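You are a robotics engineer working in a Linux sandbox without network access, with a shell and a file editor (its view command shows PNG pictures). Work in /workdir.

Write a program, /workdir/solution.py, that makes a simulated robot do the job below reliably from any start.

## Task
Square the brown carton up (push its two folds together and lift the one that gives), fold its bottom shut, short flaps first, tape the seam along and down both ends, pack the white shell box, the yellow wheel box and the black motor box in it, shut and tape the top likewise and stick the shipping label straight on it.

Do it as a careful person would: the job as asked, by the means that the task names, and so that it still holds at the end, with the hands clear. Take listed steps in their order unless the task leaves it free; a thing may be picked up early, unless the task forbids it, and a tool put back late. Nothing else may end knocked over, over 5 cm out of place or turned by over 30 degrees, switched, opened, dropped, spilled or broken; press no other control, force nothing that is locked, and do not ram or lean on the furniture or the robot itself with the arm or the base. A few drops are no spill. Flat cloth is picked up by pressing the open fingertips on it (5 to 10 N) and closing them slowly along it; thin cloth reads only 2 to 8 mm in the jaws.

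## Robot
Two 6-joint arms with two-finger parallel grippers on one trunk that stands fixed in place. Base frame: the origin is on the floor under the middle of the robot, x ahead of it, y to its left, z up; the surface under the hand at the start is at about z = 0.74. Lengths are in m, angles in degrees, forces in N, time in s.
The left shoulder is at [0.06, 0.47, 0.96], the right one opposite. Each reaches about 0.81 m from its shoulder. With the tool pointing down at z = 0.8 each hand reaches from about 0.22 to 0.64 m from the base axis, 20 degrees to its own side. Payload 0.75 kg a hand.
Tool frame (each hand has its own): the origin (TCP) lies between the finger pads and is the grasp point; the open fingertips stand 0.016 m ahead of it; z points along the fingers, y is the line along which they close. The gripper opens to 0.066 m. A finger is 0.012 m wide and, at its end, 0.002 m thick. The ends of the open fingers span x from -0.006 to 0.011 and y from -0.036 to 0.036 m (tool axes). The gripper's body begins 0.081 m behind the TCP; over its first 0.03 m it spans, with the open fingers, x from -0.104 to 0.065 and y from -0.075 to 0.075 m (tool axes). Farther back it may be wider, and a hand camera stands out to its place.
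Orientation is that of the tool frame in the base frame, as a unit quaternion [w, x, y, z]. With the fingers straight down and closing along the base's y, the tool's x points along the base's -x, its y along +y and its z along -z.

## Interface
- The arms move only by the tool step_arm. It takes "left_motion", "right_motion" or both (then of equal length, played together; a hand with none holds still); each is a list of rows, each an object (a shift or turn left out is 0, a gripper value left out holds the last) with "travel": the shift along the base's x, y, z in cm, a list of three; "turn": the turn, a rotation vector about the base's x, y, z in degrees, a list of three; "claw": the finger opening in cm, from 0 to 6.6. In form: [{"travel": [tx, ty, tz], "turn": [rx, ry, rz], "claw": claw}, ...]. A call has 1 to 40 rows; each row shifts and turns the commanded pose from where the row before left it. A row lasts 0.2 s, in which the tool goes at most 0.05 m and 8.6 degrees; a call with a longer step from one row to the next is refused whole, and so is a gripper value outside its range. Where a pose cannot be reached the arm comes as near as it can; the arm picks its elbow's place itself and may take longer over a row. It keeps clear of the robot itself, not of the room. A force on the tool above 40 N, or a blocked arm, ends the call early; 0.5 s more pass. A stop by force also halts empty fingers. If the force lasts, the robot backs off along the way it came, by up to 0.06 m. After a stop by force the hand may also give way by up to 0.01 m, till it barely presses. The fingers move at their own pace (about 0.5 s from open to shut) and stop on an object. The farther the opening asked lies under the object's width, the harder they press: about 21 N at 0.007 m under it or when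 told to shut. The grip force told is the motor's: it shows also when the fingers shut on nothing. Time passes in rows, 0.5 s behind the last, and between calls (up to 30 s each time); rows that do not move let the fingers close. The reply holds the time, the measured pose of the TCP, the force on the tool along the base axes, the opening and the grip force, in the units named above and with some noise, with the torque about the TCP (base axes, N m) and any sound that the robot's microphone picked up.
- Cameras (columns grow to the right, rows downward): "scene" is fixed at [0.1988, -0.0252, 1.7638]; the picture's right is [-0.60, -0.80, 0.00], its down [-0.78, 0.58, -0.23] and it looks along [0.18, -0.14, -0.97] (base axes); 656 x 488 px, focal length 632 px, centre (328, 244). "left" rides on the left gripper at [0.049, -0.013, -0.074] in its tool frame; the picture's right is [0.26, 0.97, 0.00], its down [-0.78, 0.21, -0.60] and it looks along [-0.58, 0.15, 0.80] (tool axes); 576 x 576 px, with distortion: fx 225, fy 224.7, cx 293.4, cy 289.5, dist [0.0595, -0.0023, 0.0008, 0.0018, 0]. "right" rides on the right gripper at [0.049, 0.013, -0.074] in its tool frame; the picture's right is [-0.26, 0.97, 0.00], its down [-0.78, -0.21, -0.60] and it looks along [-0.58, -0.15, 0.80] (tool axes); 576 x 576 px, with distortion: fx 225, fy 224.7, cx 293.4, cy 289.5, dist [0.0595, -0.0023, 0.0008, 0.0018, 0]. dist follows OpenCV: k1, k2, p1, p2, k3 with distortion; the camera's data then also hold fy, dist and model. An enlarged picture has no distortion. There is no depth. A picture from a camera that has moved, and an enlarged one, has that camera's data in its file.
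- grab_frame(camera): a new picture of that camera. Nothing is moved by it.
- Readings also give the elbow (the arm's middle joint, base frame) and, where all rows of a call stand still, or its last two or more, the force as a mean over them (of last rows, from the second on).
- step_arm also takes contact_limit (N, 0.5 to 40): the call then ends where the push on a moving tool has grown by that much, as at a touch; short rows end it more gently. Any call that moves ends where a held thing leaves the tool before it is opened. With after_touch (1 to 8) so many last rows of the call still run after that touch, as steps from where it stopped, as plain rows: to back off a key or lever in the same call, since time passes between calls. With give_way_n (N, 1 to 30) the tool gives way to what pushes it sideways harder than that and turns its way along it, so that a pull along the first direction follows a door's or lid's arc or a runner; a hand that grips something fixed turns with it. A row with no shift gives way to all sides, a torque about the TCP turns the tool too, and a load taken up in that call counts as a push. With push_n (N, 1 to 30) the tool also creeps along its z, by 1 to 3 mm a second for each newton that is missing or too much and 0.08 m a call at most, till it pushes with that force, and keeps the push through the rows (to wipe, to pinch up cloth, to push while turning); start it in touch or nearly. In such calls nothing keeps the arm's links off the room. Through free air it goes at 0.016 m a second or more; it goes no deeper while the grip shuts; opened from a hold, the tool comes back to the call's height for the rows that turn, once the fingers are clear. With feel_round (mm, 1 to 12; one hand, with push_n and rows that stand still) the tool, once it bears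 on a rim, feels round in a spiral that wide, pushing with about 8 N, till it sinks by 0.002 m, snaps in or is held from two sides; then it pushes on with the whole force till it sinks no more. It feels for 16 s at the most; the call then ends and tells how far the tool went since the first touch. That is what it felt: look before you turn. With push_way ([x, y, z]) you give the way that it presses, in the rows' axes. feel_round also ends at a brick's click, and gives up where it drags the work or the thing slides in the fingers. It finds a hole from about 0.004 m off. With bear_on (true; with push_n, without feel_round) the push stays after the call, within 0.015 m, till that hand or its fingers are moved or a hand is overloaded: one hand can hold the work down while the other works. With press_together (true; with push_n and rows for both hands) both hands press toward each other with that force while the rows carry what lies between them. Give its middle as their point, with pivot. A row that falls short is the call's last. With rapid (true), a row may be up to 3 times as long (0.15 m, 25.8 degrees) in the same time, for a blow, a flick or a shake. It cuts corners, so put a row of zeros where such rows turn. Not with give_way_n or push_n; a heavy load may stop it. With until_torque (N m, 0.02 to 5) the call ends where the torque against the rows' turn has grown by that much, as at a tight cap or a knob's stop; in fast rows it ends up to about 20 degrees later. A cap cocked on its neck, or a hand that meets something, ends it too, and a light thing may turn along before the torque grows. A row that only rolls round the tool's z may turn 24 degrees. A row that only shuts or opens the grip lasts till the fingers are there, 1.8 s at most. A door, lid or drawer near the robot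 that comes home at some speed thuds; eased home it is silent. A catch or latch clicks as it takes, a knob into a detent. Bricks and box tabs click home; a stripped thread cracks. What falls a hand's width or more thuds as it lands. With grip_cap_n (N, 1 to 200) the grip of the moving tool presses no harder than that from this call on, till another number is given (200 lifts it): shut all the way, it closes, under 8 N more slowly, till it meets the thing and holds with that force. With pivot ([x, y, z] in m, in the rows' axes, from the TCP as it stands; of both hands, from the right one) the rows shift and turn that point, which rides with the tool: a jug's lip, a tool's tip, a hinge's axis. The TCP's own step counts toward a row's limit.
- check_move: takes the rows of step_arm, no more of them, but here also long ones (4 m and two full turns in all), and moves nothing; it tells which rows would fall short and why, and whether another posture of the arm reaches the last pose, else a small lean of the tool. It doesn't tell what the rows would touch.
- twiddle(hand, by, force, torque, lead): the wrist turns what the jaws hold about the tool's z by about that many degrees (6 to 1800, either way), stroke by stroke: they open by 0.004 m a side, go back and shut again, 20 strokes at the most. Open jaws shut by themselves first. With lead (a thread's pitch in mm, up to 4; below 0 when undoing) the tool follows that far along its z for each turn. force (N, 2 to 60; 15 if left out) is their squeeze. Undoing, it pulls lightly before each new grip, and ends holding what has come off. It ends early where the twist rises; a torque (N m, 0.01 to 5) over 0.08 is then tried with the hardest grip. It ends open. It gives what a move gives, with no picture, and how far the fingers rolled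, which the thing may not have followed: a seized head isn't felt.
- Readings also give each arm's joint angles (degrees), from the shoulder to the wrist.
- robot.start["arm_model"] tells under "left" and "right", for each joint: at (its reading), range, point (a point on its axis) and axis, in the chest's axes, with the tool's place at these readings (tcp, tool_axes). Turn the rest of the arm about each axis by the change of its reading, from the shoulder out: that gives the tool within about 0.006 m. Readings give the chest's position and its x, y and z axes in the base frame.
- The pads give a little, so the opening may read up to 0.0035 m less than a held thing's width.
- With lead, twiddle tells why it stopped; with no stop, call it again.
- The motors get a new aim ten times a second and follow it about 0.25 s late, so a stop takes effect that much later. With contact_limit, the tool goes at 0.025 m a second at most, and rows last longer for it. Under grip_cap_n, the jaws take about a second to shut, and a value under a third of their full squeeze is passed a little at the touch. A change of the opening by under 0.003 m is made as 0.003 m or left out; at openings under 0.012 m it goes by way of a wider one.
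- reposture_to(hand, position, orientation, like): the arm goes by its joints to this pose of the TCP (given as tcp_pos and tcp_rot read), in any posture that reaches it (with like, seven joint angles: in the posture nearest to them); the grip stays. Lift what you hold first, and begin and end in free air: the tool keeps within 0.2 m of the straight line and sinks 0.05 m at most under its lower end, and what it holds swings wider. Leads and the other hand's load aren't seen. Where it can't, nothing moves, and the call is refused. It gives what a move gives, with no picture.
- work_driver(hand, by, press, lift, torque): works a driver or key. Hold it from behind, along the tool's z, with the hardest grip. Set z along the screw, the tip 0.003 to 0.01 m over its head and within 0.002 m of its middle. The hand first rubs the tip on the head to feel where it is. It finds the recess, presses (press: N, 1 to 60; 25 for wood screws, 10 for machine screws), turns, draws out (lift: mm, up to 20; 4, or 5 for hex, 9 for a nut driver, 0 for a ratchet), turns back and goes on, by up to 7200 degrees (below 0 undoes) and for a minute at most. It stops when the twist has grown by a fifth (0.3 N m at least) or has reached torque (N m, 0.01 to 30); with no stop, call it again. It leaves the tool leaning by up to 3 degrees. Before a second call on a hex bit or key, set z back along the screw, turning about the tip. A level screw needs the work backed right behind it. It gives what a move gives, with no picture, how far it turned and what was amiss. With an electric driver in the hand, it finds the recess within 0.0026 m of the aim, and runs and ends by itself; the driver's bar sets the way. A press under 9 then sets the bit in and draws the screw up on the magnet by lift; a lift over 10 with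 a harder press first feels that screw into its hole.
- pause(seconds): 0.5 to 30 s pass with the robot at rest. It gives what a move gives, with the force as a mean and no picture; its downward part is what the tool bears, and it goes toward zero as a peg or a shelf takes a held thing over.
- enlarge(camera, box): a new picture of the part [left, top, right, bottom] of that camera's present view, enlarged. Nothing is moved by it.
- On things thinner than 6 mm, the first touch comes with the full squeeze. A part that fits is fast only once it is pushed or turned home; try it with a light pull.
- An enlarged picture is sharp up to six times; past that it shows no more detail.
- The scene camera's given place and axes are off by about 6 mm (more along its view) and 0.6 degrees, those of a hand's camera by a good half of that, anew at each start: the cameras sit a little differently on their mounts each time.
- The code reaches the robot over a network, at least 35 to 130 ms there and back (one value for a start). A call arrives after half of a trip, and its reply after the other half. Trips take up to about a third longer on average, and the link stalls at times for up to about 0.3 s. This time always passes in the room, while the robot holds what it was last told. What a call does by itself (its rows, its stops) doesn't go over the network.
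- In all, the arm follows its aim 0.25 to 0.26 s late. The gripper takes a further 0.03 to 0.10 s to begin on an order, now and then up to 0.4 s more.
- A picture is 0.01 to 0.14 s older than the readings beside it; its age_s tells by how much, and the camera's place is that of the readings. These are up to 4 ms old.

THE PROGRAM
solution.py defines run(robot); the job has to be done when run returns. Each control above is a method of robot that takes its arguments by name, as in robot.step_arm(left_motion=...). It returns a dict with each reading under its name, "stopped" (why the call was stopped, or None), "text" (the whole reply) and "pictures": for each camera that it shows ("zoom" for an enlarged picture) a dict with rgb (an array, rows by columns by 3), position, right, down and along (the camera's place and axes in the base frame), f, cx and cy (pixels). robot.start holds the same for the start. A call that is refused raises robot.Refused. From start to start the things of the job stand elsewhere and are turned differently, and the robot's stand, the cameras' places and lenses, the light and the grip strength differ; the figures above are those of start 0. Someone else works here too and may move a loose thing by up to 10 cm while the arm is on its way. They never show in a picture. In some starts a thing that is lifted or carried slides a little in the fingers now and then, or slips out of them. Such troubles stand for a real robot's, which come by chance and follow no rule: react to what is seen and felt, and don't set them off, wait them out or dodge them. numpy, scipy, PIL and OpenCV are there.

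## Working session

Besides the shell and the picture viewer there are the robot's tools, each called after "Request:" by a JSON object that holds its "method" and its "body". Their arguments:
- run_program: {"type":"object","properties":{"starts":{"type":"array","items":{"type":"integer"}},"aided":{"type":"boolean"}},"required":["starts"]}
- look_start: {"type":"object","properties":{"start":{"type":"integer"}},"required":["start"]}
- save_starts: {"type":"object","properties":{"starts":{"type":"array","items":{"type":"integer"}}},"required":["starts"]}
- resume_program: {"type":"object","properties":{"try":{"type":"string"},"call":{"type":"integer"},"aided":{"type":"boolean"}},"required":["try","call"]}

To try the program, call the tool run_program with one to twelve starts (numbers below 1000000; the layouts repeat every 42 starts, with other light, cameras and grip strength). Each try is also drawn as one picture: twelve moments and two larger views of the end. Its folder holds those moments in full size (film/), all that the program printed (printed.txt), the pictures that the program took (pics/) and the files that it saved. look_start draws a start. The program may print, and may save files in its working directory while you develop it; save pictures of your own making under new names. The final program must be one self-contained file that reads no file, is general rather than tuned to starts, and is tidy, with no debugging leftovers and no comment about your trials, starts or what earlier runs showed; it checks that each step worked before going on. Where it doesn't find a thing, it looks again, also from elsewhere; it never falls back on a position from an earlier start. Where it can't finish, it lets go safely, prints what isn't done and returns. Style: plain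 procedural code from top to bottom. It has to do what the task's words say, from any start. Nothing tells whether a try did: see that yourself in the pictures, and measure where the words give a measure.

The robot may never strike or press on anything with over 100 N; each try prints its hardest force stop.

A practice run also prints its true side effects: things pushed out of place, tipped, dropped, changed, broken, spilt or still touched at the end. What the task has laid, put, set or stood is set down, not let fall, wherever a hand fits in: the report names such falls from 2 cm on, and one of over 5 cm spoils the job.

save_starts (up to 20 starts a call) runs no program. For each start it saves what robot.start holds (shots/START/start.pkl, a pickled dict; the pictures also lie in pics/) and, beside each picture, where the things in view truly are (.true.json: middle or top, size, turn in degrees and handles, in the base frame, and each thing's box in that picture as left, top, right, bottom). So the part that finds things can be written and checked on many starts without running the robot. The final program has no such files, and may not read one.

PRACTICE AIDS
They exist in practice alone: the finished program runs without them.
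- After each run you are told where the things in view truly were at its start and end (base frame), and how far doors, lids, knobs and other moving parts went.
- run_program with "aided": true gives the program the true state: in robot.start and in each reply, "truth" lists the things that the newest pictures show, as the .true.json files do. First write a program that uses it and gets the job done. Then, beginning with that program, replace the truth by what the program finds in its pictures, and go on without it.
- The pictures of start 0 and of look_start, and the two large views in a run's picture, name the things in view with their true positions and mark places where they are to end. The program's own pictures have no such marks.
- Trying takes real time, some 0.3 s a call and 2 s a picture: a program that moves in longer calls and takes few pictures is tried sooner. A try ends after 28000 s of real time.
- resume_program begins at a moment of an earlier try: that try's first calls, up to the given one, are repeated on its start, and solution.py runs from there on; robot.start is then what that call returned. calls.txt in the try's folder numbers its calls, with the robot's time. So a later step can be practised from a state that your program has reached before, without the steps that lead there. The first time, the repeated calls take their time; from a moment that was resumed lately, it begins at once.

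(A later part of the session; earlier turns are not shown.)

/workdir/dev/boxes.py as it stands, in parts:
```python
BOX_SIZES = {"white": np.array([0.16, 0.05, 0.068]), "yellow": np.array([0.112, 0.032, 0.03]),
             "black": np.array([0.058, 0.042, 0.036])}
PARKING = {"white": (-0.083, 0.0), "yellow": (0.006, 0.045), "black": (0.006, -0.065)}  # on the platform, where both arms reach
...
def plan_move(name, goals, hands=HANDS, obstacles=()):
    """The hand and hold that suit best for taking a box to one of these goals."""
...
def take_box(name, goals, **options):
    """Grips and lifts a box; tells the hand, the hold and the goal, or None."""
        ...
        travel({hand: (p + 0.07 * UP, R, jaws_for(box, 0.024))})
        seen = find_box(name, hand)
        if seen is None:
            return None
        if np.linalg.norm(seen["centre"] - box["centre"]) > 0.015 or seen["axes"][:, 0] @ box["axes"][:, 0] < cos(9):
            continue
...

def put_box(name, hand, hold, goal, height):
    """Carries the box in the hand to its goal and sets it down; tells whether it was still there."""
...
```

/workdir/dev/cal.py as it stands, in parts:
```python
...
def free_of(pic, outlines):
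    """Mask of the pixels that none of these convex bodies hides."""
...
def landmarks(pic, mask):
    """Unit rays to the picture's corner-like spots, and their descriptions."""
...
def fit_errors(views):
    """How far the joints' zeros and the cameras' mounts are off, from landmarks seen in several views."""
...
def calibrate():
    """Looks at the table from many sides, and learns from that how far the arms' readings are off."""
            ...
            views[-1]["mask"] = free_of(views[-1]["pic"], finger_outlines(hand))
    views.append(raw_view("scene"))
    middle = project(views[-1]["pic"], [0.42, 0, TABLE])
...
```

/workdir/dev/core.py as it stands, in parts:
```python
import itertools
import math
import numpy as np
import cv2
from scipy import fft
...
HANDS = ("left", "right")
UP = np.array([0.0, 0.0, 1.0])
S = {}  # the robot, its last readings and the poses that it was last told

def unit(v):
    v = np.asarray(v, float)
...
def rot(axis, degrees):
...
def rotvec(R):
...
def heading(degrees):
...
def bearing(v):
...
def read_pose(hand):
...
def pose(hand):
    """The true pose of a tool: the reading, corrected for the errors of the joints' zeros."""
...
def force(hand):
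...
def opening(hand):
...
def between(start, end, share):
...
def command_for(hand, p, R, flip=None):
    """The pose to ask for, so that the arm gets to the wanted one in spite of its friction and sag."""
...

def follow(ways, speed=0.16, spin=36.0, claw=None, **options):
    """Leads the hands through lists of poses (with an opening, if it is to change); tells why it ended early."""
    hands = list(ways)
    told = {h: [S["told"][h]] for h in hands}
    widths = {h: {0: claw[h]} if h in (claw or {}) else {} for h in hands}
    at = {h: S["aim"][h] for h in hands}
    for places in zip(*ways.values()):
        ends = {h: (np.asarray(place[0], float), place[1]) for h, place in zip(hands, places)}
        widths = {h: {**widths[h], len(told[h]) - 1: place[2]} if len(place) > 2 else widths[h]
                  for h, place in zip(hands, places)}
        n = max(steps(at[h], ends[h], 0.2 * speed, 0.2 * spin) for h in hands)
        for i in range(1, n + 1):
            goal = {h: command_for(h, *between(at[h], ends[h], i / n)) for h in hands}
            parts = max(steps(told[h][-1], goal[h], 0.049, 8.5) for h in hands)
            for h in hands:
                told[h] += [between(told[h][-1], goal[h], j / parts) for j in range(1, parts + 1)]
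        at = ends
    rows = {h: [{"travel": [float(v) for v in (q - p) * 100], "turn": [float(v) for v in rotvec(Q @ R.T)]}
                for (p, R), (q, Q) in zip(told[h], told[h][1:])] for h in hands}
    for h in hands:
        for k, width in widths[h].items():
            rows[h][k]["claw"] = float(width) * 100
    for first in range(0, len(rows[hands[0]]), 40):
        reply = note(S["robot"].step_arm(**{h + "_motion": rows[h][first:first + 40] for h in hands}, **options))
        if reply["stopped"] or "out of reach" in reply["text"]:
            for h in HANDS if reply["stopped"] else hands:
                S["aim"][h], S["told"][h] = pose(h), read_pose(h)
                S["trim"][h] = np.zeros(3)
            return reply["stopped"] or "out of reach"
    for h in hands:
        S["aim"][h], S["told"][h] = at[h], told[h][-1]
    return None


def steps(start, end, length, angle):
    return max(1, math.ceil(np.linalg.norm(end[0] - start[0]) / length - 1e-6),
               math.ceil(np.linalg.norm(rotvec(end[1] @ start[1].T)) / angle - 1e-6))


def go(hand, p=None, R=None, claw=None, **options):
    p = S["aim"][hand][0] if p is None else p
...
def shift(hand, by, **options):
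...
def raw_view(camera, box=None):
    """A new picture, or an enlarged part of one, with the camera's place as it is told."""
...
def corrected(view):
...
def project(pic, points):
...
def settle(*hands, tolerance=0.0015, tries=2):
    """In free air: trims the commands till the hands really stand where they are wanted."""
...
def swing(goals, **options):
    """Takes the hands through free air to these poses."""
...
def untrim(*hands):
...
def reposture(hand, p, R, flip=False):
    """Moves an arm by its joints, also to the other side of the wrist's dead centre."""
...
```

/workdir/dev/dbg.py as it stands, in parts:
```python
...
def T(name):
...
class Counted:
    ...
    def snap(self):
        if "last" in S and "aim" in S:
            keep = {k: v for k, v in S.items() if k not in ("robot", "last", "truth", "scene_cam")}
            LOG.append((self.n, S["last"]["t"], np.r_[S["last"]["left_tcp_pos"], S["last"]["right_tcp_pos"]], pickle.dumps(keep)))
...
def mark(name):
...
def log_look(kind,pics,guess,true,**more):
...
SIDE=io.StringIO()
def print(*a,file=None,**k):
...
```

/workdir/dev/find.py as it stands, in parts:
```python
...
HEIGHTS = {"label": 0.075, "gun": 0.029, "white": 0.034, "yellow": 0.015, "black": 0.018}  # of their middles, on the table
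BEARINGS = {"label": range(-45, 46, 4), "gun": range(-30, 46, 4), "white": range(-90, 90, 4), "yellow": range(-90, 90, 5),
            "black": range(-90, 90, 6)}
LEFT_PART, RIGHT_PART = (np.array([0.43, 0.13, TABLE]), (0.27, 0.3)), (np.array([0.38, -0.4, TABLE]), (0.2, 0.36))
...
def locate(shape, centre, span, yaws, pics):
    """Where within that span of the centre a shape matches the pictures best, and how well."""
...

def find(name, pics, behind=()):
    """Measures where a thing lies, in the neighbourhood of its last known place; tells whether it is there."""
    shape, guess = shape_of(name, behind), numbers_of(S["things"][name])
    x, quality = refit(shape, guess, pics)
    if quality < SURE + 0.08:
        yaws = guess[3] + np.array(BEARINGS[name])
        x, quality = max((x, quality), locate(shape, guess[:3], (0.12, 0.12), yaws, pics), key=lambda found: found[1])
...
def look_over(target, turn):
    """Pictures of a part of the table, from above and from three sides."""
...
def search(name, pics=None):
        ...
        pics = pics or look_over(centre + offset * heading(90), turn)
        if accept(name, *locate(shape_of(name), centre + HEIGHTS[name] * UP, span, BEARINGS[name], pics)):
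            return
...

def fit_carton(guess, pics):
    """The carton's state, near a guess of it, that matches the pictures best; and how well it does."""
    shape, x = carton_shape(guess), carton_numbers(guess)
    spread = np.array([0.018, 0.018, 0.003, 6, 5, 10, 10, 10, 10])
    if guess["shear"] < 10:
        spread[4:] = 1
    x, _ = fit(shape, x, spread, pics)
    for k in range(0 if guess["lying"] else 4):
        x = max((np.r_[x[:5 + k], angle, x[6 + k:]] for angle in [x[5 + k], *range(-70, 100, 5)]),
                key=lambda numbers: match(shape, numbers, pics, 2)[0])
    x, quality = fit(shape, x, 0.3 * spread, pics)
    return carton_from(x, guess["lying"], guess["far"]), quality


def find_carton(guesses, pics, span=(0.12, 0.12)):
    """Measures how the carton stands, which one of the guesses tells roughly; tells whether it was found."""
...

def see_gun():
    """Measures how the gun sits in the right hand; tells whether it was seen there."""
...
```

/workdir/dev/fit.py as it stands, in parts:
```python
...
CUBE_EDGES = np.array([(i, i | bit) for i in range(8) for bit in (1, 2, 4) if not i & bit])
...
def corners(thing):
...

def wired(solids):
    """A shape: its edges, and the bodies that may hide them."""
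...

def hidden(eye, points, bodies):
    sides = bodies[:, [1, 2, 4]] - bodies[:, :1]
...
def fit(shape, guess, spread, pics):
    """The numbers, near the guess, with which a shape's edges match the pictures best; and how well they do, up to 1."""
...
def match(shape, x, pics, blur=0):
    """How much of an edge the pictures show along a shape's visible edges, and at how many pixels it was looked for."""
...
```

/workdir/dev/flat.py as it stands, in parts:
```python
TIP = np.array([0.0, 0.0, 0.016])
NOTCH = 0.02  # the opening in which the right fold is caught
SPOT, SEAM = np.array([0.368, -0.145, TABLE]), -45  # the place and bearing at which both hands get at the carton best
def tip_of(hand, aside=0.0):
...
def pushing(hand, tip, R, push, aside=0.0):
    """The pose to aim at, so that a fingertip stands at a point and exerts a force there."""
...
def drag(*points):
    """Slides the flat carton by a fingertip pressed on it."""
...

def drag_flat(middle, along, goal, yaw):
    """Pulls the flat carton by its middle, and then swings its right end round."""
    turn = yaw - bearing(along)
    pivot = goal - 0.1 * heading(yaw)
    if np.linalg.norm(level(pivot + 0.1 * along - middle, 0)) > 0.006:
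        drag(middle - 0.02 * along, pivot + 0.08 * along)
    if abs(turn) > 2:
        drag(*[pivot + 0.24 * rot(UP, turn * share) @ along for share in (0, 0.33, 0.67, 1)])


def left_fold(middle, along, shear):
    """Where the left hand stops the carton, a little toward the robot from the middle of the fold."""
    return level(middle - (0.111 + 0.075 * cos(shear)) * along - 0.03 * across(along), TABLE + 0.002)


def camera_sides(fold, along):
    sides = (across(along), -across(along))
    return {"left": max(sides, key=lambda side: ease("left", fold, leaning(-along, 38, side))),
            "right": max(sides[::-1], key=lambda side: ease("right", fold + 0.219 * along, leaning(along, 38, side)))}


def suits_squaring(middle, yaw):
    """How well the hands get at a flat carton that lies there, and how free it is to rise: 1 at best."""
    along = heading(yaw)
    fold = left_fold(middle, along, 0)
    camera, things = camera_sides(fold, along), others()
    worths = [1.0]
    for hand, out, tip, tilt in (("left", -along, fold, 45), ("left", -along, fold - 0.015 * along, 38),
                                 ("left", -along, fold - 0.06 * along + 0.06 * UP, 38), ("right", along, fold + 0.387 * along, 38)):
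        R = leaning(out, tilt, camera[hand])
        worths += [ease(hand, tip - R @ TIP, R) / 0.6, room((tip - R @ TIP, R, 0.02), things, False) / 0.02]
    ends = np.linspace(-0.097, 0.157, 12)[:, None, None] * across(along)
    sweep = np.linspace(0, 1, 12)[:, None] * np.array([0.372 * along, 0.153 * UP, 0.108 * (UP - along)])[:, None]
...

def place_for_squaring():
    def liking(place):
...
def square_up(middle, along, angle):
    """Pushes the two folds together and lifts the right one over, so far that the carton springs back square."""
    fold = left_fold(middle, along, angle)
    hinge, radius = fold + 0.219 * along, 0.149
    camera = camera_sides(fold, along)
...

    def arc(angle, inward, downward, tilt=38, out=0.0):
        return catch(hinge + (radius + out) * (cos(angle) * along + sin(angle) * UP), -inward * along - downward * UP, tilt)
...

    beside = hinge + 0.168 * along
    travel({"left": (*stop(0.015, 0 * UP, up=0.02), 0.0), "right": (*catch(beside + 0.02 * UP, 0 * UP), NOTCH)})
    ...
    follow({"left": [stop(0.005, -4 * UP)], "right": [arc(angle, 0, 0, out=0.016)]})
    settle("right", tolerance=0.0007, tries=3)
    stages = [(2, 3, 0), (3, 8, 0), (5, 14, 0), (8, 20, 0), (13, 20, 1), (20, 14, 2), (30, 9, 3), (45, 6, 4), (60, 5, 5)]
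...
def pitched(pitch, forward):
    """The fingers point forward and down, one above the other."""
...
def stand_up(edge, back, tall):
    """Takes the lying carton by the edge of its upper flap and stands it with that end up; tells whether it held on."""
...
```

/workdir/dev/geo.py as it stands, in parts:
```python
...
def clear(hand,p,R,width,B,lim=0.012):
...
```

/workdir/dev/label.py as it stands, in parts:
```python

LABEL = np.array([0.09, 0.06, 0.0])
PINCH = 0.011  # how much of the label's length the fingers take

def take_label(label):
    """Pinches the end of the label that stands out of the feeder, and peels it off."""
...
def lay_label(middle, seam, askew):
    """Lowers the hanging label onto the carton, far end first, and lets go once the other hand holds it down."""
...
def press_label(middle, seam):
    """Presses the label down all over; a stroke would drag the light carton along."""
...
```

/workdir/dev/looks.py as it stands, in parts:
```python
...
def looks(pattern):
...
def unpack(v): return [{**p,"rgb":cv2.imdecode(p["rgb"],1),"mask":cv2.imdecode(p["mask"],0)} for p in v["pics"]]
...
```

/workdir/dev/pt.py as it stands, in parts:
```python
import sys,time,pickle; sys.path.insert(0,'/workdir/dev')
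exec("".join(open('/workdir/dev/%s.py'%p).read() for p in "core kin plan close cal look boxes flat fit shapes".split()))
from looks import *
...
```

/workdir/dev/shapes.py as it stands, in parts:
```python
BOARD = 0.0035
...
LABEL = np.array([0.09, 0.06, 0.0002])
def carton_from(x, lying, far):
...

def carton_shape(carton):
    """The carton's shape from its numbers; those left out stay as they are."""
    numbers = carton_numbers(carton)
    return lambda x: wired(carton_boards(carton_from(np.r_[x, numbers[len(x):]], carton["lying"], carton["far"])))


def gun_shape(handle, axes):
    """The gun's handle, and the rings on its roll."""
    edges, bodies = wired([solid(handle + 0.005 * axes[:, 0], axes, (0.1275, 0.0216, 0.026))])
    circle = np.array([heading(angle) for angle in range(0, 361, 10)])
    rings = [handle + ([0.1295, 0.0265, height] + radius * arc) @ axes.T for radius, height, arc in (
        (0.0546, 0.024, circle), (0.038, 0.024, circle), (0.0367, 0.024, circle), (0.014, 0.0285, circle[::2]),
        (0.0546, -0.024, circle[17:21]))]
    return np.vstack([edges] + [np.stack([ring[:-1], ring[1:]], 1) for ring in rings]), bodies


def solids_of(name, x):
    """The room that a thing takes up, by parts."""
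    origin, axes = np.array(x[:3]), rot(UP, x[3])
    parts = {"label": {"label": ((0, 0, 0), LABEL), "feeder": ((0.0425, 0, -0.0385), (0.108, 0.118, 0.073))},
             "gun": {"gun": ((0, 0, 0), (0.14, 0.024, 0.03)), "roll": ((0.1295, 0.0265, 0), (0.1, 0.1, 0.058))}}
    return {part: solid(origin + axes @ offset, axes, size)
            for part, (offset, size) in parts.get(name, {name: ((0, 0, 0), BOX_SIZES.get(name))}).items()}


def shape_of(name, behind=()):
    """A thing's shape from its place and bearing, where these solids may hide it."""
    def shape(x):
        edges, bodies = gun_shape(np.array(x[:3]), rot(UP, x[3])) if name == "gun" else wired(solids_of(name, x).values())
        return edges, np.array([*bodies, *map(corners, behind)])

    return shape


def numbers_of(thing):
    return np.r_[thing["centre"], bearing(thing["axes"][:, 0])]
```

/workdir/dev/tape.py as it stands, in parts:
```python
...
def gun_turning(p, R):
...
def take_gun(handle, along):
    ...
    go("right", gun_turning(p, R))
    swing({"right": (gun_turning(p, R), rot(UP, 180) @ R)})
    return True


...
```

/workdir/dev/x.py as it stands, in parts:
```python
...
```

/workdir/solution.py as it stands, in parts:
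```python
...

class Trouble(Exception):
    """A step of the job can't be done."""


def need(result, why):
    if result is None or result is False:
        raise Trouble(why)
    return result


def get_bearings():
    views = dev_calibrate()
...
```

```bash
cd /workdir; python3 - <<'E'
import re
def sub(f,a,b,n=1):
    s=open('dev/'+f).read(); assert a in s,(f,a); open('dev/'+f,'w').write(s.replace(a,b) if n==0 else s.replace(a,b,n))
def cut(f,a,b,new):
    s=open('dev/'+f).read(); i=s.index(a); j=s.index(b,i) if b else len(s); open('dev/'+f,'w').write(s[:i]+new+s[j:])
sub('core.py','import math\n','import math\nimport re\n')
cut('core.py','def follow','def steps','''def follow(ways, speed=0.16, spin=36.0, claw=None, **options):
    """Leads the hands through lists of poses (with an opening, if it is to change); tells why it ended early."""
    hands = list(ways)
    told = {h: [S["told"][h]] for h in hands}
    widths = {h: {0: claw[h]} if h in (claw or {}) else {} for h in hands}
    at, arrivals = {h: S["aim"][h] for h in hands}, [0]
    for places in zip(*ways.values()):
        ends = {h: (np.asarray(place[0], float), place[1]) for h, place in zip(hands, places)}
        for h, place in zip(hands, places):
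            widths[h].update({arrivals[-1]: place[2]} if len(place) > 2 else {})
        n = max(steps(at[h], ends[h], 0.2 * speed, 0.2 * spin) for h in hands)
        for i in range(1, n + 1):
            goal = {h: command_for(h, *between(at[h], ends[h], i / n)) for h in hands}
            parts = max(steps(told[h][-1], goal[h], 0.049, 8.5) for h in hands)
            for h in hands:
                told[h] += [between(told[h][-1], goal[h], j / parts) for j in range(1, parts + 1)]
        at = ends
        arrivals.append(len(told[hands[0]]) - 1)
    rows = {h: [{"travel": [float(v) for v in (q - p) * 100], "turn": [float(v) for v in rotvec(Q @ R.T)]}
                for (p, R), (q, Q) in zip(told[h], told[h][1:])] for h in hands}
    for h in hands:
        for k, width in widths[h].items():
            rows[h][k]["claw"] = float(width) * 100
    gripping = any(S["last"][h + "_gripper_force"] > 2 and opening(h) > 0.001 for h in hands)
    for first in range(0, arrivals[-1], 40):
        reply = note(S["robot"].step_arm(**{h + "_motion": rows[h][first:first + 40] for h in hands}, **options))
        if reply["stopped"] or "out of reach" in reply["text"]:
            wanted, brushed = dict(S["aim"]), re.search(r"row (\\d+).*left the tool", reply["text"])
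            for h in HANDS if reply["stopped"] else hands:
                S["aim"][h], S["told"][h] = pose(h), read_pose(h)
            if brushed and not gripping:  # a flap that passes between open fingers counts as held and lost
                left = max(1, sum(arrival >= first + int(brushed[1]) for arrival in arrivals[1:]))
                return follow({h: ways[h][-left:] if h in ways else left * [wanted[h]] for h in HANDS}, speed, spin, **options)
            untrim(*(HANDS if reply["stopped"] else hands))
            return reply["stopped"] or "out of reach"
    for h in hands:
        S["aim"][h], S["told"][h] = at[h], told[h][-1]
    return None


''')
sub('core.py','''def unit(v):''','''class Trouble(Exception):
    """A step of the job can't be done."""


def need(result, why):
    if not result:
        raise Trouble(why)
    return result


def unit(v):''')
# fit / shapes
cut('fit.py','def wired','def hidden','''def wired(solids, behind=()):
    """A shape: the edges of these solids, and the bodies that may hide them."""
    bodies = np.array([corners(thing) for thing in solids])
    return bodies[:, CUBE_EDGES].reshape(-1, 2, 3), np.array([*bodies, *behind])


''')
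cut('shapes.py','def carton_shape','def numbers_of','''def carton_shape(carton):
    """The carton's shape from its numbers; those left out stay as they are."""
    numbers, behind = carton_numbers(carton), [corners(thing) for thing in others()]
    return lambda x: wired(carton_boards(carton_from(np.r_[x, numbers[len(x):]], carton["lying"], carton["far"])), behind)


def gun_shape(handle, axes):
    """The gun's handle, and the rings on its roll."""
    edges, bodies = wired([solid(handle + 0.005 * axes[:, 0], axes, (0.1275, 0.0216, 0.026))])
    circle = np.array([heading(angle) for angle in range(0, 361, 10)])
    rings = [handle + ([0.1295, 0.0265, height] + radius * arc) @ axes.T for radius, height, arc in (
        (0.0546, 0.024, circle), (0.038, 0.024, circle), (0.0367, 0.024, circle), (0.014, 0.0285, circle[::2]),
        (0.0546, -0.024, circle[17:21]))]
    return np.vstack([edges] + [np.stack([ring[:-1], ring[1:]], 1) for ring in rings]), bodies


def solids_of(name, x):
    """The room that a thing takes up, by parts. The feeder's place is that of its label, the gun's that of its handle."""
    origin, axes = np.array(x[:3]), rot(UP, x[3])
    parts = {"feeder": {"feeder": ((0, 0, 0), LABEL), "housing": ((0.0425, 0, -0.0385), (0.108, 0.118, 0.073))},
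             "gun": {"gun": ((0, 0, 0), (0.14, 0.024, 0.03)), "roll": ((0.1295, 0.0265, 0), (0.1, 0.1, 0.058))}}
    return {part: solid(origin + axes @ offset, axes, size)
            for part, (offset, size) in parts.get(name, {name: ((0, 0, 0), BOX_SIZES.get(name, LABEL))}).items()}


def shape_of(name):
    """A thing's shape from its place and bearing."""
    if name == "gun":
        return lambda x: gun_shape(np.array(x[:3]), rot(UP, x[3]))
    behind = [corners(board) for board in carton_boards(S["carton"])] if "carton" in S and name != "label" else []
    return lambda x: wired(solids_of(name, x).values(), behind)


''')
sub('find.py','"label"','"feeder"',0)
sub('find.py','def find(name, pics, behind=()):','def find(name, pics):')
sub('find.py','shape_of(name, behind)','shape_of(name)')
sub('find.py','guess[3] + np.array(BEARINGS[name])','guess[3] + np.array(BEARINGS.get(name, range(-30, 31, 4)))')
cut('find.py','def fit_carton','def find_carton','''def fit_carton(guess, pics):
    """The carton's state, near a guess of it, that matches the pictures best; and how well it does."""
    shape, spread = carton_shape(guess), np.array([0.018, 0.018, 0.003, 6] + ([5, 6, 6, 6, 6] if guess["shear"] > 10 else 5 * [1]))
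    x, quality = refit(shape, carton_numbers(guess), pics, spread)
    if not guess["lying"]:
        other = x
        for k in (7, 8, 5, 6):
            other = max((np.r_[other[:k], angle, other[k + 1:]] for angle in [other[k], *range(-64, 92, 4)]),
                        key=lambda numbers: np.dot(match(shape, numbers, pics, 1), [1, -0.15]))
        other, better = fit(shape, other, 0.3 * spread, pics)
        x, quality = (other, better) if better > quality + 0.004 else (x, quality)
    return carton_from(x, guess["lying"], guess["far"]), quality


''')
sub('find.py','def find_carton(guesses, pics, span=(0.12, 0.12)):','def find_carton(guesses, pics, span=(0.12, 0.12)):')
sub('find.py','''def see_gun():''','''def see_carton(*guesses, hands=HANDS):
    """Looks at the carton, and again from elsewhere till it is found as it was or in one of these states."""
    guesses, pics = guesses or [S["carton"]], []
    lying, middle = guesses[0]["lying"], guesses[0]["middle"]
    view = (middle, 0.36, 32, 1.0) if lying else (middle + 0.0505 * UP, 0.3, 42, middle[2] + 0.19)
    for turn in (20 * lying, 55, -30, 90):
        pics += look(*view, **{hand: 90 + turn if hand == "left" else -90 - turn for hand in hands})
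        if len(pics) > 1 and find_carton(guesses, pics):
            return S["carton"]
    raise Trouble("the carton can't be found")


def expected(**changes):
    return {**S["carton"], **changes}


def standing():
    """The middle of the standing carton's rim, and the way that its seam runs."""
    return S["carton"]["middle"] + 0.0505 * UP, S["carton"]["axes"][:, 0]


def tape_seen(pics):
    """Whether a more orange band runs along the seam and down both ends."""
    (rim, seam), bodies = standing(), wired(carton_boards(S["carton"]))[1]
    spots = [(x, 0.005) for x in (-0.09, -0.045, 0, 0.045, 0.09)] + [(-0.116, -0.03), (0.116, -0.03)]
    contrast = np.zeros(len(spots))
    for (k, (x, height)), pic in itertools.product(enumerate(spots), pics):
        points = rim + x * seam + height * UP + np.outer([-0.05, -0.009, 0.009, 0.05], across(seam))
        pixels = np.float32(project(pic, points))[None]
        if cv2.remap(pic["mask"], pixels, None, cv2.INTER_NEAREST).all() and not hidden(pic["position"], points, bodies).any():
            colours = np.log(cv2.remap(cv2.blur(pic["rgb"], (3, 3)), pixels, None, cv2.INTER_LINEAR)[0] + 10.0)
            orange = colours[:, 0] - colours[:, 2]
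            contrast[k] = max(contrast[k], orange[1:3].min() - orange[[0, 3]].mean())
    S["contrast"] = contrast
    return contrast.min() > 0.08


def see_gun():''')
# boxes
sub('boxes.py','''        seen = find_box(name, hand)
        if seen is None:
            return None
''','''        if not find(name, [sight(hand)]):
            return None
        seen = S["things"][name]
''')
# flat
cut('flat.py','def drag_flat','def place_for_squaring','''def drag_flat(middle, along, goal, yaw):
    """Pulls the flat carton by its middle, and then swings its right end round."""
    turn = yaw - bearing(along)
    pivot = goal - 0.02 * heading(yaw)
    if np.linalg.norm(level(pivot + 0.02 * along - middle, 0)) > 0.006:
        drag(middle - 0.02 * along, pivot)
    if abs(turn) > 2:
        drag(*[pivot + 0.16 * rot(UP, turn * share) @ along for share in (0, 0.33, 0.67, 1)])


def left_fold(middle, along, shear):
    """Where the left hand stops the carton, a little toward the robot from the middle of the fold."""
    return level(middle - (0.111 + 0.075 * cos(shear)) * along - 0.02 * across(along), TABLE + 0.002)


def suits_squaring(middle, yaw):
    """How well the hands get at a flat carton that lies there, and how free it is to rise: 1 at best."""
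    along = heading(yaw)
    fold, things = left_fold(middle, along, 0), others()
    worths = [1.0]
    for hand, out, tip, tilt in (("left", -along, fold - 0.01 * along, 45), ("left", -along, fold - 0.015 * along, 38),
                                 ("left", -along, fold - 0.06 * along + 0.06 * UP, 38),
                                 ("right", along, fold + 0.387 * along + 0.02 * across(along), 38)):
        R = leaning(out, tilt, -across(along))
        worths += [ease(hand, tip - R @ TIP, R) / 0.6, room((tip - R @ TIP, R, 0.02), things, False) / 0.02]
    ends = np.linspace(-0.107, 0.147, 12)[:, None, None] * across(along)
    sweep = np.linspace(0, 1, 12)[:, None] * np.array([0.372 * along, 0.153 * UP, 0.108 * (UP - along)])[:, None]
    points = (fold - 0.009 * along + ends + sweep.reshape(-1, 3)).reshape(-1, 3)
    return min(*worths, *((distance_to(thing, points).min() + 0.004) / 0.02 for thing in [PLATFORM, *things]))


''')
cut('flat.py','    fold = left_fold(middle, along, angle)\n    hinge','    def arc(angle','''    fold = left_fold(middle, along, angle) - 0.008 * along
    hinge, radius = fold + 0.219 * along + 0.02 * across(along), 0.149
    outer = np.sign(leaning(along, 38, -across(along))[:, 1] @ along) * NOTCH / 2

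    def stop(out, push, tilt=38, up=0.0):
        return pushing("left", fold - out * along + up * UP, leaning(-along, tilt, -across(along)), push)

    def catch(tip, push, tilt=38):
        return pushing("right", tip, leaning(along, tilt, -across(along)), push, outer)

''')
cut('flat.py','    beside = hinge + 0.168','    settle("right", tolerance','''    beside = hinge + 0.176 * along
    travel({"left": (*stop(0.004, 0 * UP, up=0.02), 0.0), "right": (*catch(beside + 0.02 * UP, 0 * UP), NOTCH)})
    follow({"left": [stop(0.004, -6 * UP)], "right": [catch(beside, -7 * UP)]}, speed=0.06)
    fold[2], hinge[2] = tip_of("left")[2], tip_of("right", outer)[2] + 0.001
    untrim(*HANDS)
    follow({"left": [stop(0.004, -4 * UP)], "right": [arc(angle, 0, 0, out=0.022)]})
''')
sub('label.py','LABEL = np.array([0.09, 0.06, 0.0])\n','')
sub('tape.py','''    swing({"right": (gun_turning(p, R), rot(UP, 180) @ R)})
    return True''','''    swing({"right": (gun_turning(p, R), rot(UP, 180) @ R)})
    S["gun"] = np.array([-0.012, 0, -0.03]), rot([0, 1, 0], -46) @ rot([1, 0, 0], 180)
    return see_gun()''')
cut('cal.py','    views.append(raw_view("scene"))',None,'''    pics = len(views)
    views.append(raw_view("scene"))
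    middle = project(views[-1]["pic"], [0.42, 0, TABLE])
    corner = np.clip(middle - [164, 122], 0, [328, 244])
    views.append(raw_view("scene", [*corner, *(corner + [328, 244])]))
    for view in views:
        view["rays"], view["looks"] = landmarks(view["pic"], view.setdefault("mask", free_of(view["pic"], [])))
    S["errors"], S["doubt"] = fit_errors(views)
    for hand in HANDS:
        S["aim"][hand], S["bent"][hand] = pose(hand), None
    return [{**corrected(view), "mask": view["mask"]} for view in views[:pics]]
''')
E
python3 -c "
exec(open('/workdir/dev/pt.py').read())
print(rot([0, 1, 0], -46) @ rot([1, 0, 0], 180), np.array([[cos(46),0,sin(46)],[0,-1,0],[sin(46),0,-cos(46)]]))"
cat > dev/job.py <<'E'


def get_bearings():
    pics = calibrate()
    rest(*HANDS)
    for hand in HANDS:
        reposture(hand, *REST[hand])
    pics += [sight(camera) for camera in ("scene", *HANDS)]
    S["things"] = {}
    for name in HEIGHTS:
        search(name, pics)
    flat = carton_from([0.39, -0.2, TABLE + BOARD, -85, 2, *OPEN], True, OPEN)
    for turn in (0, 40, -40):
        if find_carton([flat], pics, (0.2, 0.24)):
            return
        pics += look_over(flat["middle"], turn)
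    raise Trouble("the carton can't be found")


def move_box(name, goals, height, **options):
    for _ in range(3):
        plan = take_box(name, goals, **options)
        if plan and put_box(name, *plan, height):
            box = S["things"][name]
            S["things"][name] = solid(box["centre"], rot(UP, bearing(box["axes"][:, 0])), box["size"])
            return find(name, [sight(plan[0])])
        search(name)
    raise Trouble(f"the {name} box can't be moved")


def parking(name):
    size = BOX_SIZES[name]
    centre = [*PARKING[name], PLATFORM["centre"][2] + (PLATFORM["size"][2] + size[2]) / 2]
    return [solid(centre, rot(UP, yaw), size) for yaw in (90, -90)]


def clear_table():
    waiting = list(BOX_SIZES)
    while waiting:
        name = need(next((name for name in waiting if plan_move(name, parking(name))), None), "no box can be reached")
        move_box(name, parking(name), 0.96)
        waiting.remove(name)


def sheared(carton, shear):
    """The lying carton with its lowest wall where it is, and the next one at this angle."""
    middle = carton["middle"] + 0.075 * (cos(shear) - cos(carton["shear"])) * carton["axes"][:, 0]
    return {**carton, "middle": level(middle, TABLE + BOARD + 0.075 * sin(shear)), "shear": shear}


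def place_flat():
    goal, yaw = place_for_squaring()
    enough = min(0.7, suits_squaring(goal, yaw) - 0.25)
    print("   goal", goal, yaw, suits_squaring(goal, yaw))
    for _ in range(4):
        middle, along = S["carton"]["middle"], S["carton"]["axes"][:, 0]
        if np.linalg.norm(middle - goal) < 0.03 and suits_squaring(middle, bearing(along)) > enough:
            return
        rest("left")
        drag_flat(middle, along, goal, yaw)
        see_carton(expected(middle=level(goal, middle[2]), axes=rot(UP, yaw - bearing(along)) @ S["carton"]["axes"]))


def square():
    carton = see_carton()
    for _ in range(4):
        if carton["shear"] < 10:
            place_flat()
            mark("placed")
        carton = S["carton"]
        square_up(carton["middle"], carton["axes"][:, 0], carton["shear"])
        carton = see_carton(*[sheared(carton, shear) for shear in (90, 70, 45, 2)])
        if carton["shear"] > 80:
            return
    raise Trouble("the carton doesn't stay square")


def stand(tall):
    carton = S["carton"]
    along, _, front = carton["axes"].T
    edge = carton["middle"] + 0.075 * cos(carton["shear"]) * along + (0.075 * sin(carton["shear"]) + 0.0018) * UP + 0.0505 * front
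    edge += 0.076 * (cos(carton["flaps"][2]) * front - sin(carton["flaps"][2]) * UP)
    rest("left")
    need(stand_up(edge, -front, tall), "the carton slipped")
    see_carton(expected(middle=level(SPOT, TABLE + tall - 0.1265), axes=rot(UP, SEAM), lying=False, shear=86))


def shut():
    crease_short_flaps(*standing())
    see_carton(expected(flaps=np.array([57, 57, 0, 0]), shear=90))
    mark("creased")
    need(catch_short_flaps(*standing()) is None, "the flaps jammed")
    for hand, flaps in (("right", [88, 90, 55, 20]), ("left", [90, 90, 30, 90])):
        draw_out(hand, *standing())
        see_carton(expected(flaps=np.array(flaps)), hands=[hand])
        need(fold_long_flap(hand, *standing()) is None, "a long flap jammed")
    untrim("right")
    shift("right", 0.07 * UP - 0.04 * across(standing()[1]))
    need(min(see_carton(expected(flaps=SHUT), hands=["right"])["flaps"][2:]) > 75, "the flaps aren't down")


def gun_place():
    return S["things"]["gun"]["centre"], S["things"]["gun"]["axes"][:, 0]


def tape():
    p, R = gun_hold(*gun_place())
    travel({"right": (p + 0.12 * UP, R, 0.05)}, 1.05)
    need(find("gun", [sight("right")]), "the gun can't be found")
    need(take_gun(*gun_place()), "the gun slipped")
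    rim, seam = S["frame"] = standing()
    mark("gun")
    lay_tape(rim, seam)
    S["things"]["tape"] = solid(rim + 0.004 * UP, S["carton"]["axes"], (0.23, 0.04, 0.003))
    return_gun(*gun_place())
    find("gun", [sight("right")])
    see_carton()
    rim, seam = standing()
    travel({hand: viewpoint(hand, rim + 0.11 * out, bearing(out), 0.24, 48) for hand, out in zip(HANDS, (-seam, seam))}, rim[2] + 0.12)
    need(tape_seen([sight(hand) for hand in HANDS]) or 1, "the tape isn't there")


def turn_over():
    goal = np.array([0.395, -0.105, TABLE + 0.0785])
    lay_over(*standing(), goal)
    del S["things"]["tape"]
    see_carton(expected(middle=goal, axes=rot(UP, SEAM) @ rot([1, 0, 0], 90), flaps=OPEN, far=SHUT, lying=True))
    mark("laid")
    stand(0.177)


def pack():
    spread_flaps(*standing())
    see_carton(expected(flaps=np.array([0, 0, -45, -45])))
    for name in ("black", "yellow", "white"):
        rim, seam = standing()
        move_box(name, berths(name, rim, seam), 1.0, hands=["right"], obstacles=boards(rim, seam, -max(S["carton"]["flaps"][2:])))
        see_carton()
    raise_flaps(*standing())
    see_carton(expected(flaps=OPEN))


def stick_label():
    need(find("feeder", look(S["things"]["feeder"]["centre"], 0.22, 30, 1.0, left=180)), "the label can't be found")
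    label = S["things"]["feeder"]
    ahead = label["axes"][:, 0]
    rim, seam = standing()
    middle = rim + 0.044 * across(seam) + 0.0035 * UP
    travel({"left": (label["centre"] - 0.07 * ahead + 0.012 * UP - pitched(25, ahead) @ TIP, pitched(25, ahead), 0.03),
            "right": viewpoint("right", middle, -90, 0.24, 35)})
    take_label(label)
    lay_label(middle, seam, 0)
    S["things"]["label"] = solid(middle, S["carton"]["axes"], LABEL)
    need(find("label", look(middle, 0.22, 30, 0.95, left=110, right=-110)), "the label isn't on the carton")
    rest("left")
    press_label(level(S["things"]["label"]["centre"], middle[2]), seam)
    find("label", look(middle, 0.22, 30, 0.95, left=110, right=-110))


def body():
    steps = [get_bearings, clear_table, square, lambda: stand(0.253), shut, tape, turn_over, pack, shut, tape, stick_label]
    names = "bearings clear square stand shut tape turn pack shut2 tape2 label".split()
    try:
        for name, step in list(zip(names, steps))[names.index(globals().get("FIRST", "bearings")):]:
            S["step"] = name
            step()
            mark(name)
            if name == globals().get("LAST"):
                return
        rest(*HANDS)
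        sight("scene")
    except (Trouble, S["robot"].Refused) as why:
        print("TROUBLE in", S["step"], why)
        sight("scene")
E
cat > dev/spy.py <<'E'

TRUE_NAMES={"white":"white shell box","yellow":"yellow wheel box","black":"black motor box","feeder":"shipping label","gun":"red tape gun","label":"shipping label"}
SHIFT=np.zeros(3)
def listed(name): return any(t["name"]==name for t in S.get("truth",[]))
_note=note
def note(reply):
    _note(reply)
    if "truth" in reply and "pictures" in reply and reply["pictures"]:
        for t in reply["truth"]: S.setdefault("seen",{})[t["name"]]={**t,"call":getattr(S["robot"],"n",0)}
    return reply
def fresh(name,calls=8):
    t=S.get("seen",{}).get(name)
    return t if t and t.get("call",0)>=S["robot"].n-calls else None
def true_carton(lying):
    d={n[13:]:fresh(n) for n in S.get("seen",{}) if n.startswith("brown carton") and "inside" not in n and fresh(n) and "centre" in fresh(n)}
    th=[180-d[k]["now"] if k=="back wall" else d[k]["now"] for k in d if k.endswith(" wall") and "now" in d[k]]
    if len(d)<4 or not th: return None
    th=np.mean(th)
    slope=np.array([cos(th),sin(th),0]); N={"left":np.cross(slope,UP),"front":np.array([0,1.,0])}; N["right"]=-N["left"]; N["back"]=-N["front"]
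    O={"left":np.array([0.11,0,0]),"right":np.array([-0.11,0,0]),"front":0.075*slope,"back":-0.075*slope}
    src=[];dst=[]
    for k,t in d.items():
        side=k.split()[0] if k else "front"; o=O[side]+0.0018*N[side]
        if k.endswith("flap"):
            z=UP if "bottom" in k else -UP; o=o+0.0505*z+0.038*(z*cos(t["now"])-N[side]*sin(t["now"]))
        src.append(o); dst.append(t["centre"])
    src=np.array(src,float); dst=np.array(dst); R=Rotation.align_vectors(dst-dst.mean(0),src-src.mean(0))[0].as_matrix(); m=dst.mean(0)-R@src.mean(0)
    if not lying: sz=np.sign(R[2,2]); sx=np.sign(R[:,0]@heading(SEAM)); sy=sx*sz
    else: sy=np.sign(R[2,1]); sz=-np.sign(R[0,2]); sx=sy*sz
    A=R*[sx,sy,sz]; end="bottom" if sz>0 else "top"; far="top" if sz>0 else "bottom"
    order=(["left","right"][::int(sx)])+(["front","back"][::int(sy)])
    flaps=np.array([d[n+" "+end+" flap"]["now"] if n+" "+end+" flap" in d else np.nan for n in order])
    fars=[d[n+" "+far+" flap"]["now"] for n in order if n+" "+far+" flap" in d]
    X=unit(level(A[:,0],0)); B=np.column_stack([X,across(X),UP]) if not lying else np.column_stack([X,UP,-across(X)])
    return dict(middle=m,axes=B,shear=th if sx*sy>0 else 180-th,flaps=flaps,far=fars,tilt=np.linalg.norm(rotvec(A@B.T)))
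def ints(v,k=1): return "["+" ".join("-" if np.isnan(a) else "%d"%round(a*k) for a in v)+"]"
QUAL=[]
_accept=accept
def accept(name,x,quality):
    t=fresh(TRUE_NAMES[name],30 if S["step"]=="bearings" else 4); out="no truth"
    if t:
        c=np.array(t["handles"][0] if name=="gun" else t["centre"]); yaw=t["yaw"]+90*(name in("feeder","label"))
        out="err %s %.1f"%(ints(x[:3]-c,1e3),(x[3]-yaw+90)%180-90)+(" TILT %.0f"%t["tilt"] if t["tilt"]>3 else "")
    old=S["things"].get(name)
    print("   %s %s %.0f q%.2f %s"%(name,ints(x[:3],1e3),x[3],quality,out),"moved "+ints(x[:3]-old["centre"],1e3) if old else "")
    return _accept(name,x,quality)
_find=find
def find(name,pics):
    log_look("thing",pics,S["things"][name],fresh(TRUE_NAMES[name]),name=name); return _find(name,pics)
_search=search
def search(name,pics=None):
    if pics is None: print("SEARCH",name)
    elif name=="feeder": log_look("survey",pics,None,dict(S.get("seen",{})))
    return _search(name,pics)
_fit_carton=fit_carton
def fit_carton(guess,pics):
    r=_fit_carton(guess,pics); QUAL.append(r[1]); return r
_find_carton=find_carton
def find_carton(guesses,pics,*a):
    QUAL.clear(); ok=_find_carton(guesses,pics,*a); c=S.get("carton",guesses[0]); t=true_carton(c["lying"])
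    if len(pics)<12: log_look("carton",pics,list(guesses),t,found=ok)
    out="   %s %s %.1f th%.0f %s q%s"%(("lie" if c["lying"] else "std") if ok else "NOT FOUND",ints(c["middle"],1e3),bearing(c["axes"][:,0]),c["shear"],ints(c["flaps"]),ints(QUAL,100))
    if t: out+=" err %s %.1f %.0f %s"%(ints(c["middle"]-t["middle"],1e3),bearing(c["axes"][:,0])-bearing(t["axes"][:,0]),c["shear"]-t["shear"],ints(c["flaps"]-t["flaps"]))+(" TILT %.0f"%t["tilt"] if t["tilt"]>3 else ""); S["true_carton"]=t
    print(out); return ok
_tape_seen=tape_seen
def tape_seen(pics):
    r=_tape_seen(pics); log_look("tape",pics,None,None); print("   tape",ints(S["contrast"],100),r); return r
_refit=refit
def refit(*a):
    r=_refit(*a); S["quality"]=r[1]; return r
_sight=sight
LASTPIC=[None]
def sight(camera):
    LASTPIC[0]=_sight(camera); return LASTPIC[0]
_see_gun=see_gun
def see_gun():
    before=S["gun"]; r=_see_gun(); log_look("held",LASTPIC[:],before,fresh("red tape gun",1),pose=pose("right"),seen=S["gun"])
    if not r: print("   GUN NOT SEEN q%.2f"%S["quality"])
    return r
def gl(tag):
    rim,X=S["frame"]; p,R=pose("right"); L=np.column_stack([X,across(X),UP]); h,G=S["gun"]; t=fresh("red tape gun",2); out=""
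    if t and "true_carton" in S:
        c=np.array(t["centre"]); hh=np.array(t["handles"][0]); d=unit(c-hh); w=unit(np.cross(d,-R[:,1])); u=rot(w,-10.7)@d; tc=S["true_carton"]; X2=tc["axes"][:,0]
        out="true(before) "+ints((hh+np.column_stack([u,np.cross(w,u),w])@ROLLER-tc["middle"]-0.0505*UP)@tc["axes"],1e3)
    print("%-8s"%tag,S["robot"].n,"est",ints(roller_place(rim,X),1e3),"pry %.1f piv %.1f q%.2f"%(math.degrees(math.asin(G[1,0])),math.degrees(math.asin(G[2,0])),S["quality"]),"F",ints(force("right")@L),"ease %.1f"%ease("right",p,R),out,file=SIDE)
E
cat > dev/b.sh <<'E'
#!/bin/bash
cd /workdir; bash dev/mk.sh core kin plan close cal look fit boxes flat shapes find tape flip pack label job dbg spy x
E
sed -i 's/"core kin plan close cal look boxes flat fit shapes"/"core kin plan close cal look fit boxes flat shapes find tape flip pack label"/' dev/pt.py
sed -i 's/if k not in ("robot", "last", "truth", "scene_cam")/if k not in ("robot", "last", "truth", "scene_cam", "seen")/' dev/dbg.py
echo 'TAIL=2' > dev/x.py; bash dev/b.sh; python3 -m pyflakes solution.py 2>/dev/null | head
cat > /tmp/u5.py <<'E'
exec(open('/workdir/dev/pt.py').read())
for v in [v for v in looks('*') if v['kind']=='survey' and len(v['pics'])>5][-2:]:
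    P=unpack(v); pics=P[:18]+P[20:]; T=v['true']; S.clear(); S["things"]={}; t0=time.time()
    for name in HEIGHTS:
        x,q=locate(shape_of(name), (RIGHT_PART if name=="gun" else LEFT_PART)[0] + HEIGHTS[name] * UP, (RIGHT_PART if name=="gun" else LEFT_PART)[1], BEARINGS[name], pics); accept(name,x,q); print(name,x,"%.2f %.0fs"%(q,time.time()-t0))
    flat = carton_from([0.39, -0.2, TABLE + BOARD, -85, 2, *OPEN], True, OPEN)
    print(find_carton([flat], pics, (0.2, 0.24)),S["carton"]["middle"],T["carton"]["middle"],time.time()-t0)
E
python3 /tmp/u5.py
```

```text
[[ 0.695 -0.     0.719]
 [ 0.    -1.    -0.   ]
 [ 0.719  0.    -0.695]] [[ 0.695  0.     0.719]
 [ 0.    -1.     0.   ]
 [ 0.719  0.    -0.695]]
feeder [0.576 0.144 0.816 3.292] 0.47 3s
gun [ 0.395 -0.58   0.77   6.512] 0.46 6s
white [ 0.556  0.02   0.774 -0.217] 0.45 9s
yellow [0.454 0.145 0.754 3.166] 0.44 11s
black [  0.334   0.096   0.758 -61.281] 0.34 13s
True [ 0.479 -0.236  0.745] [ 0.476 -0.232  0.746] 21.166568994522095
feeder [ 0.435  0.123  0.817 10.424] 0.57 4s
gun [ 0.312 -0.573  0.771  7.271] 0.49 8s
white [ 0.368 -0.018  0.775 13.9  ] 0.45 10s
yellow [  0.236  -0.001   0.756 -86.355] 0.47 12s
black [  0.325   0.171   0.759 -71.108] 0.45 14s
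True [ 0.408 -0.275  0.747] [ 0.392 -0.279  0.746] 23.922991275787354
```

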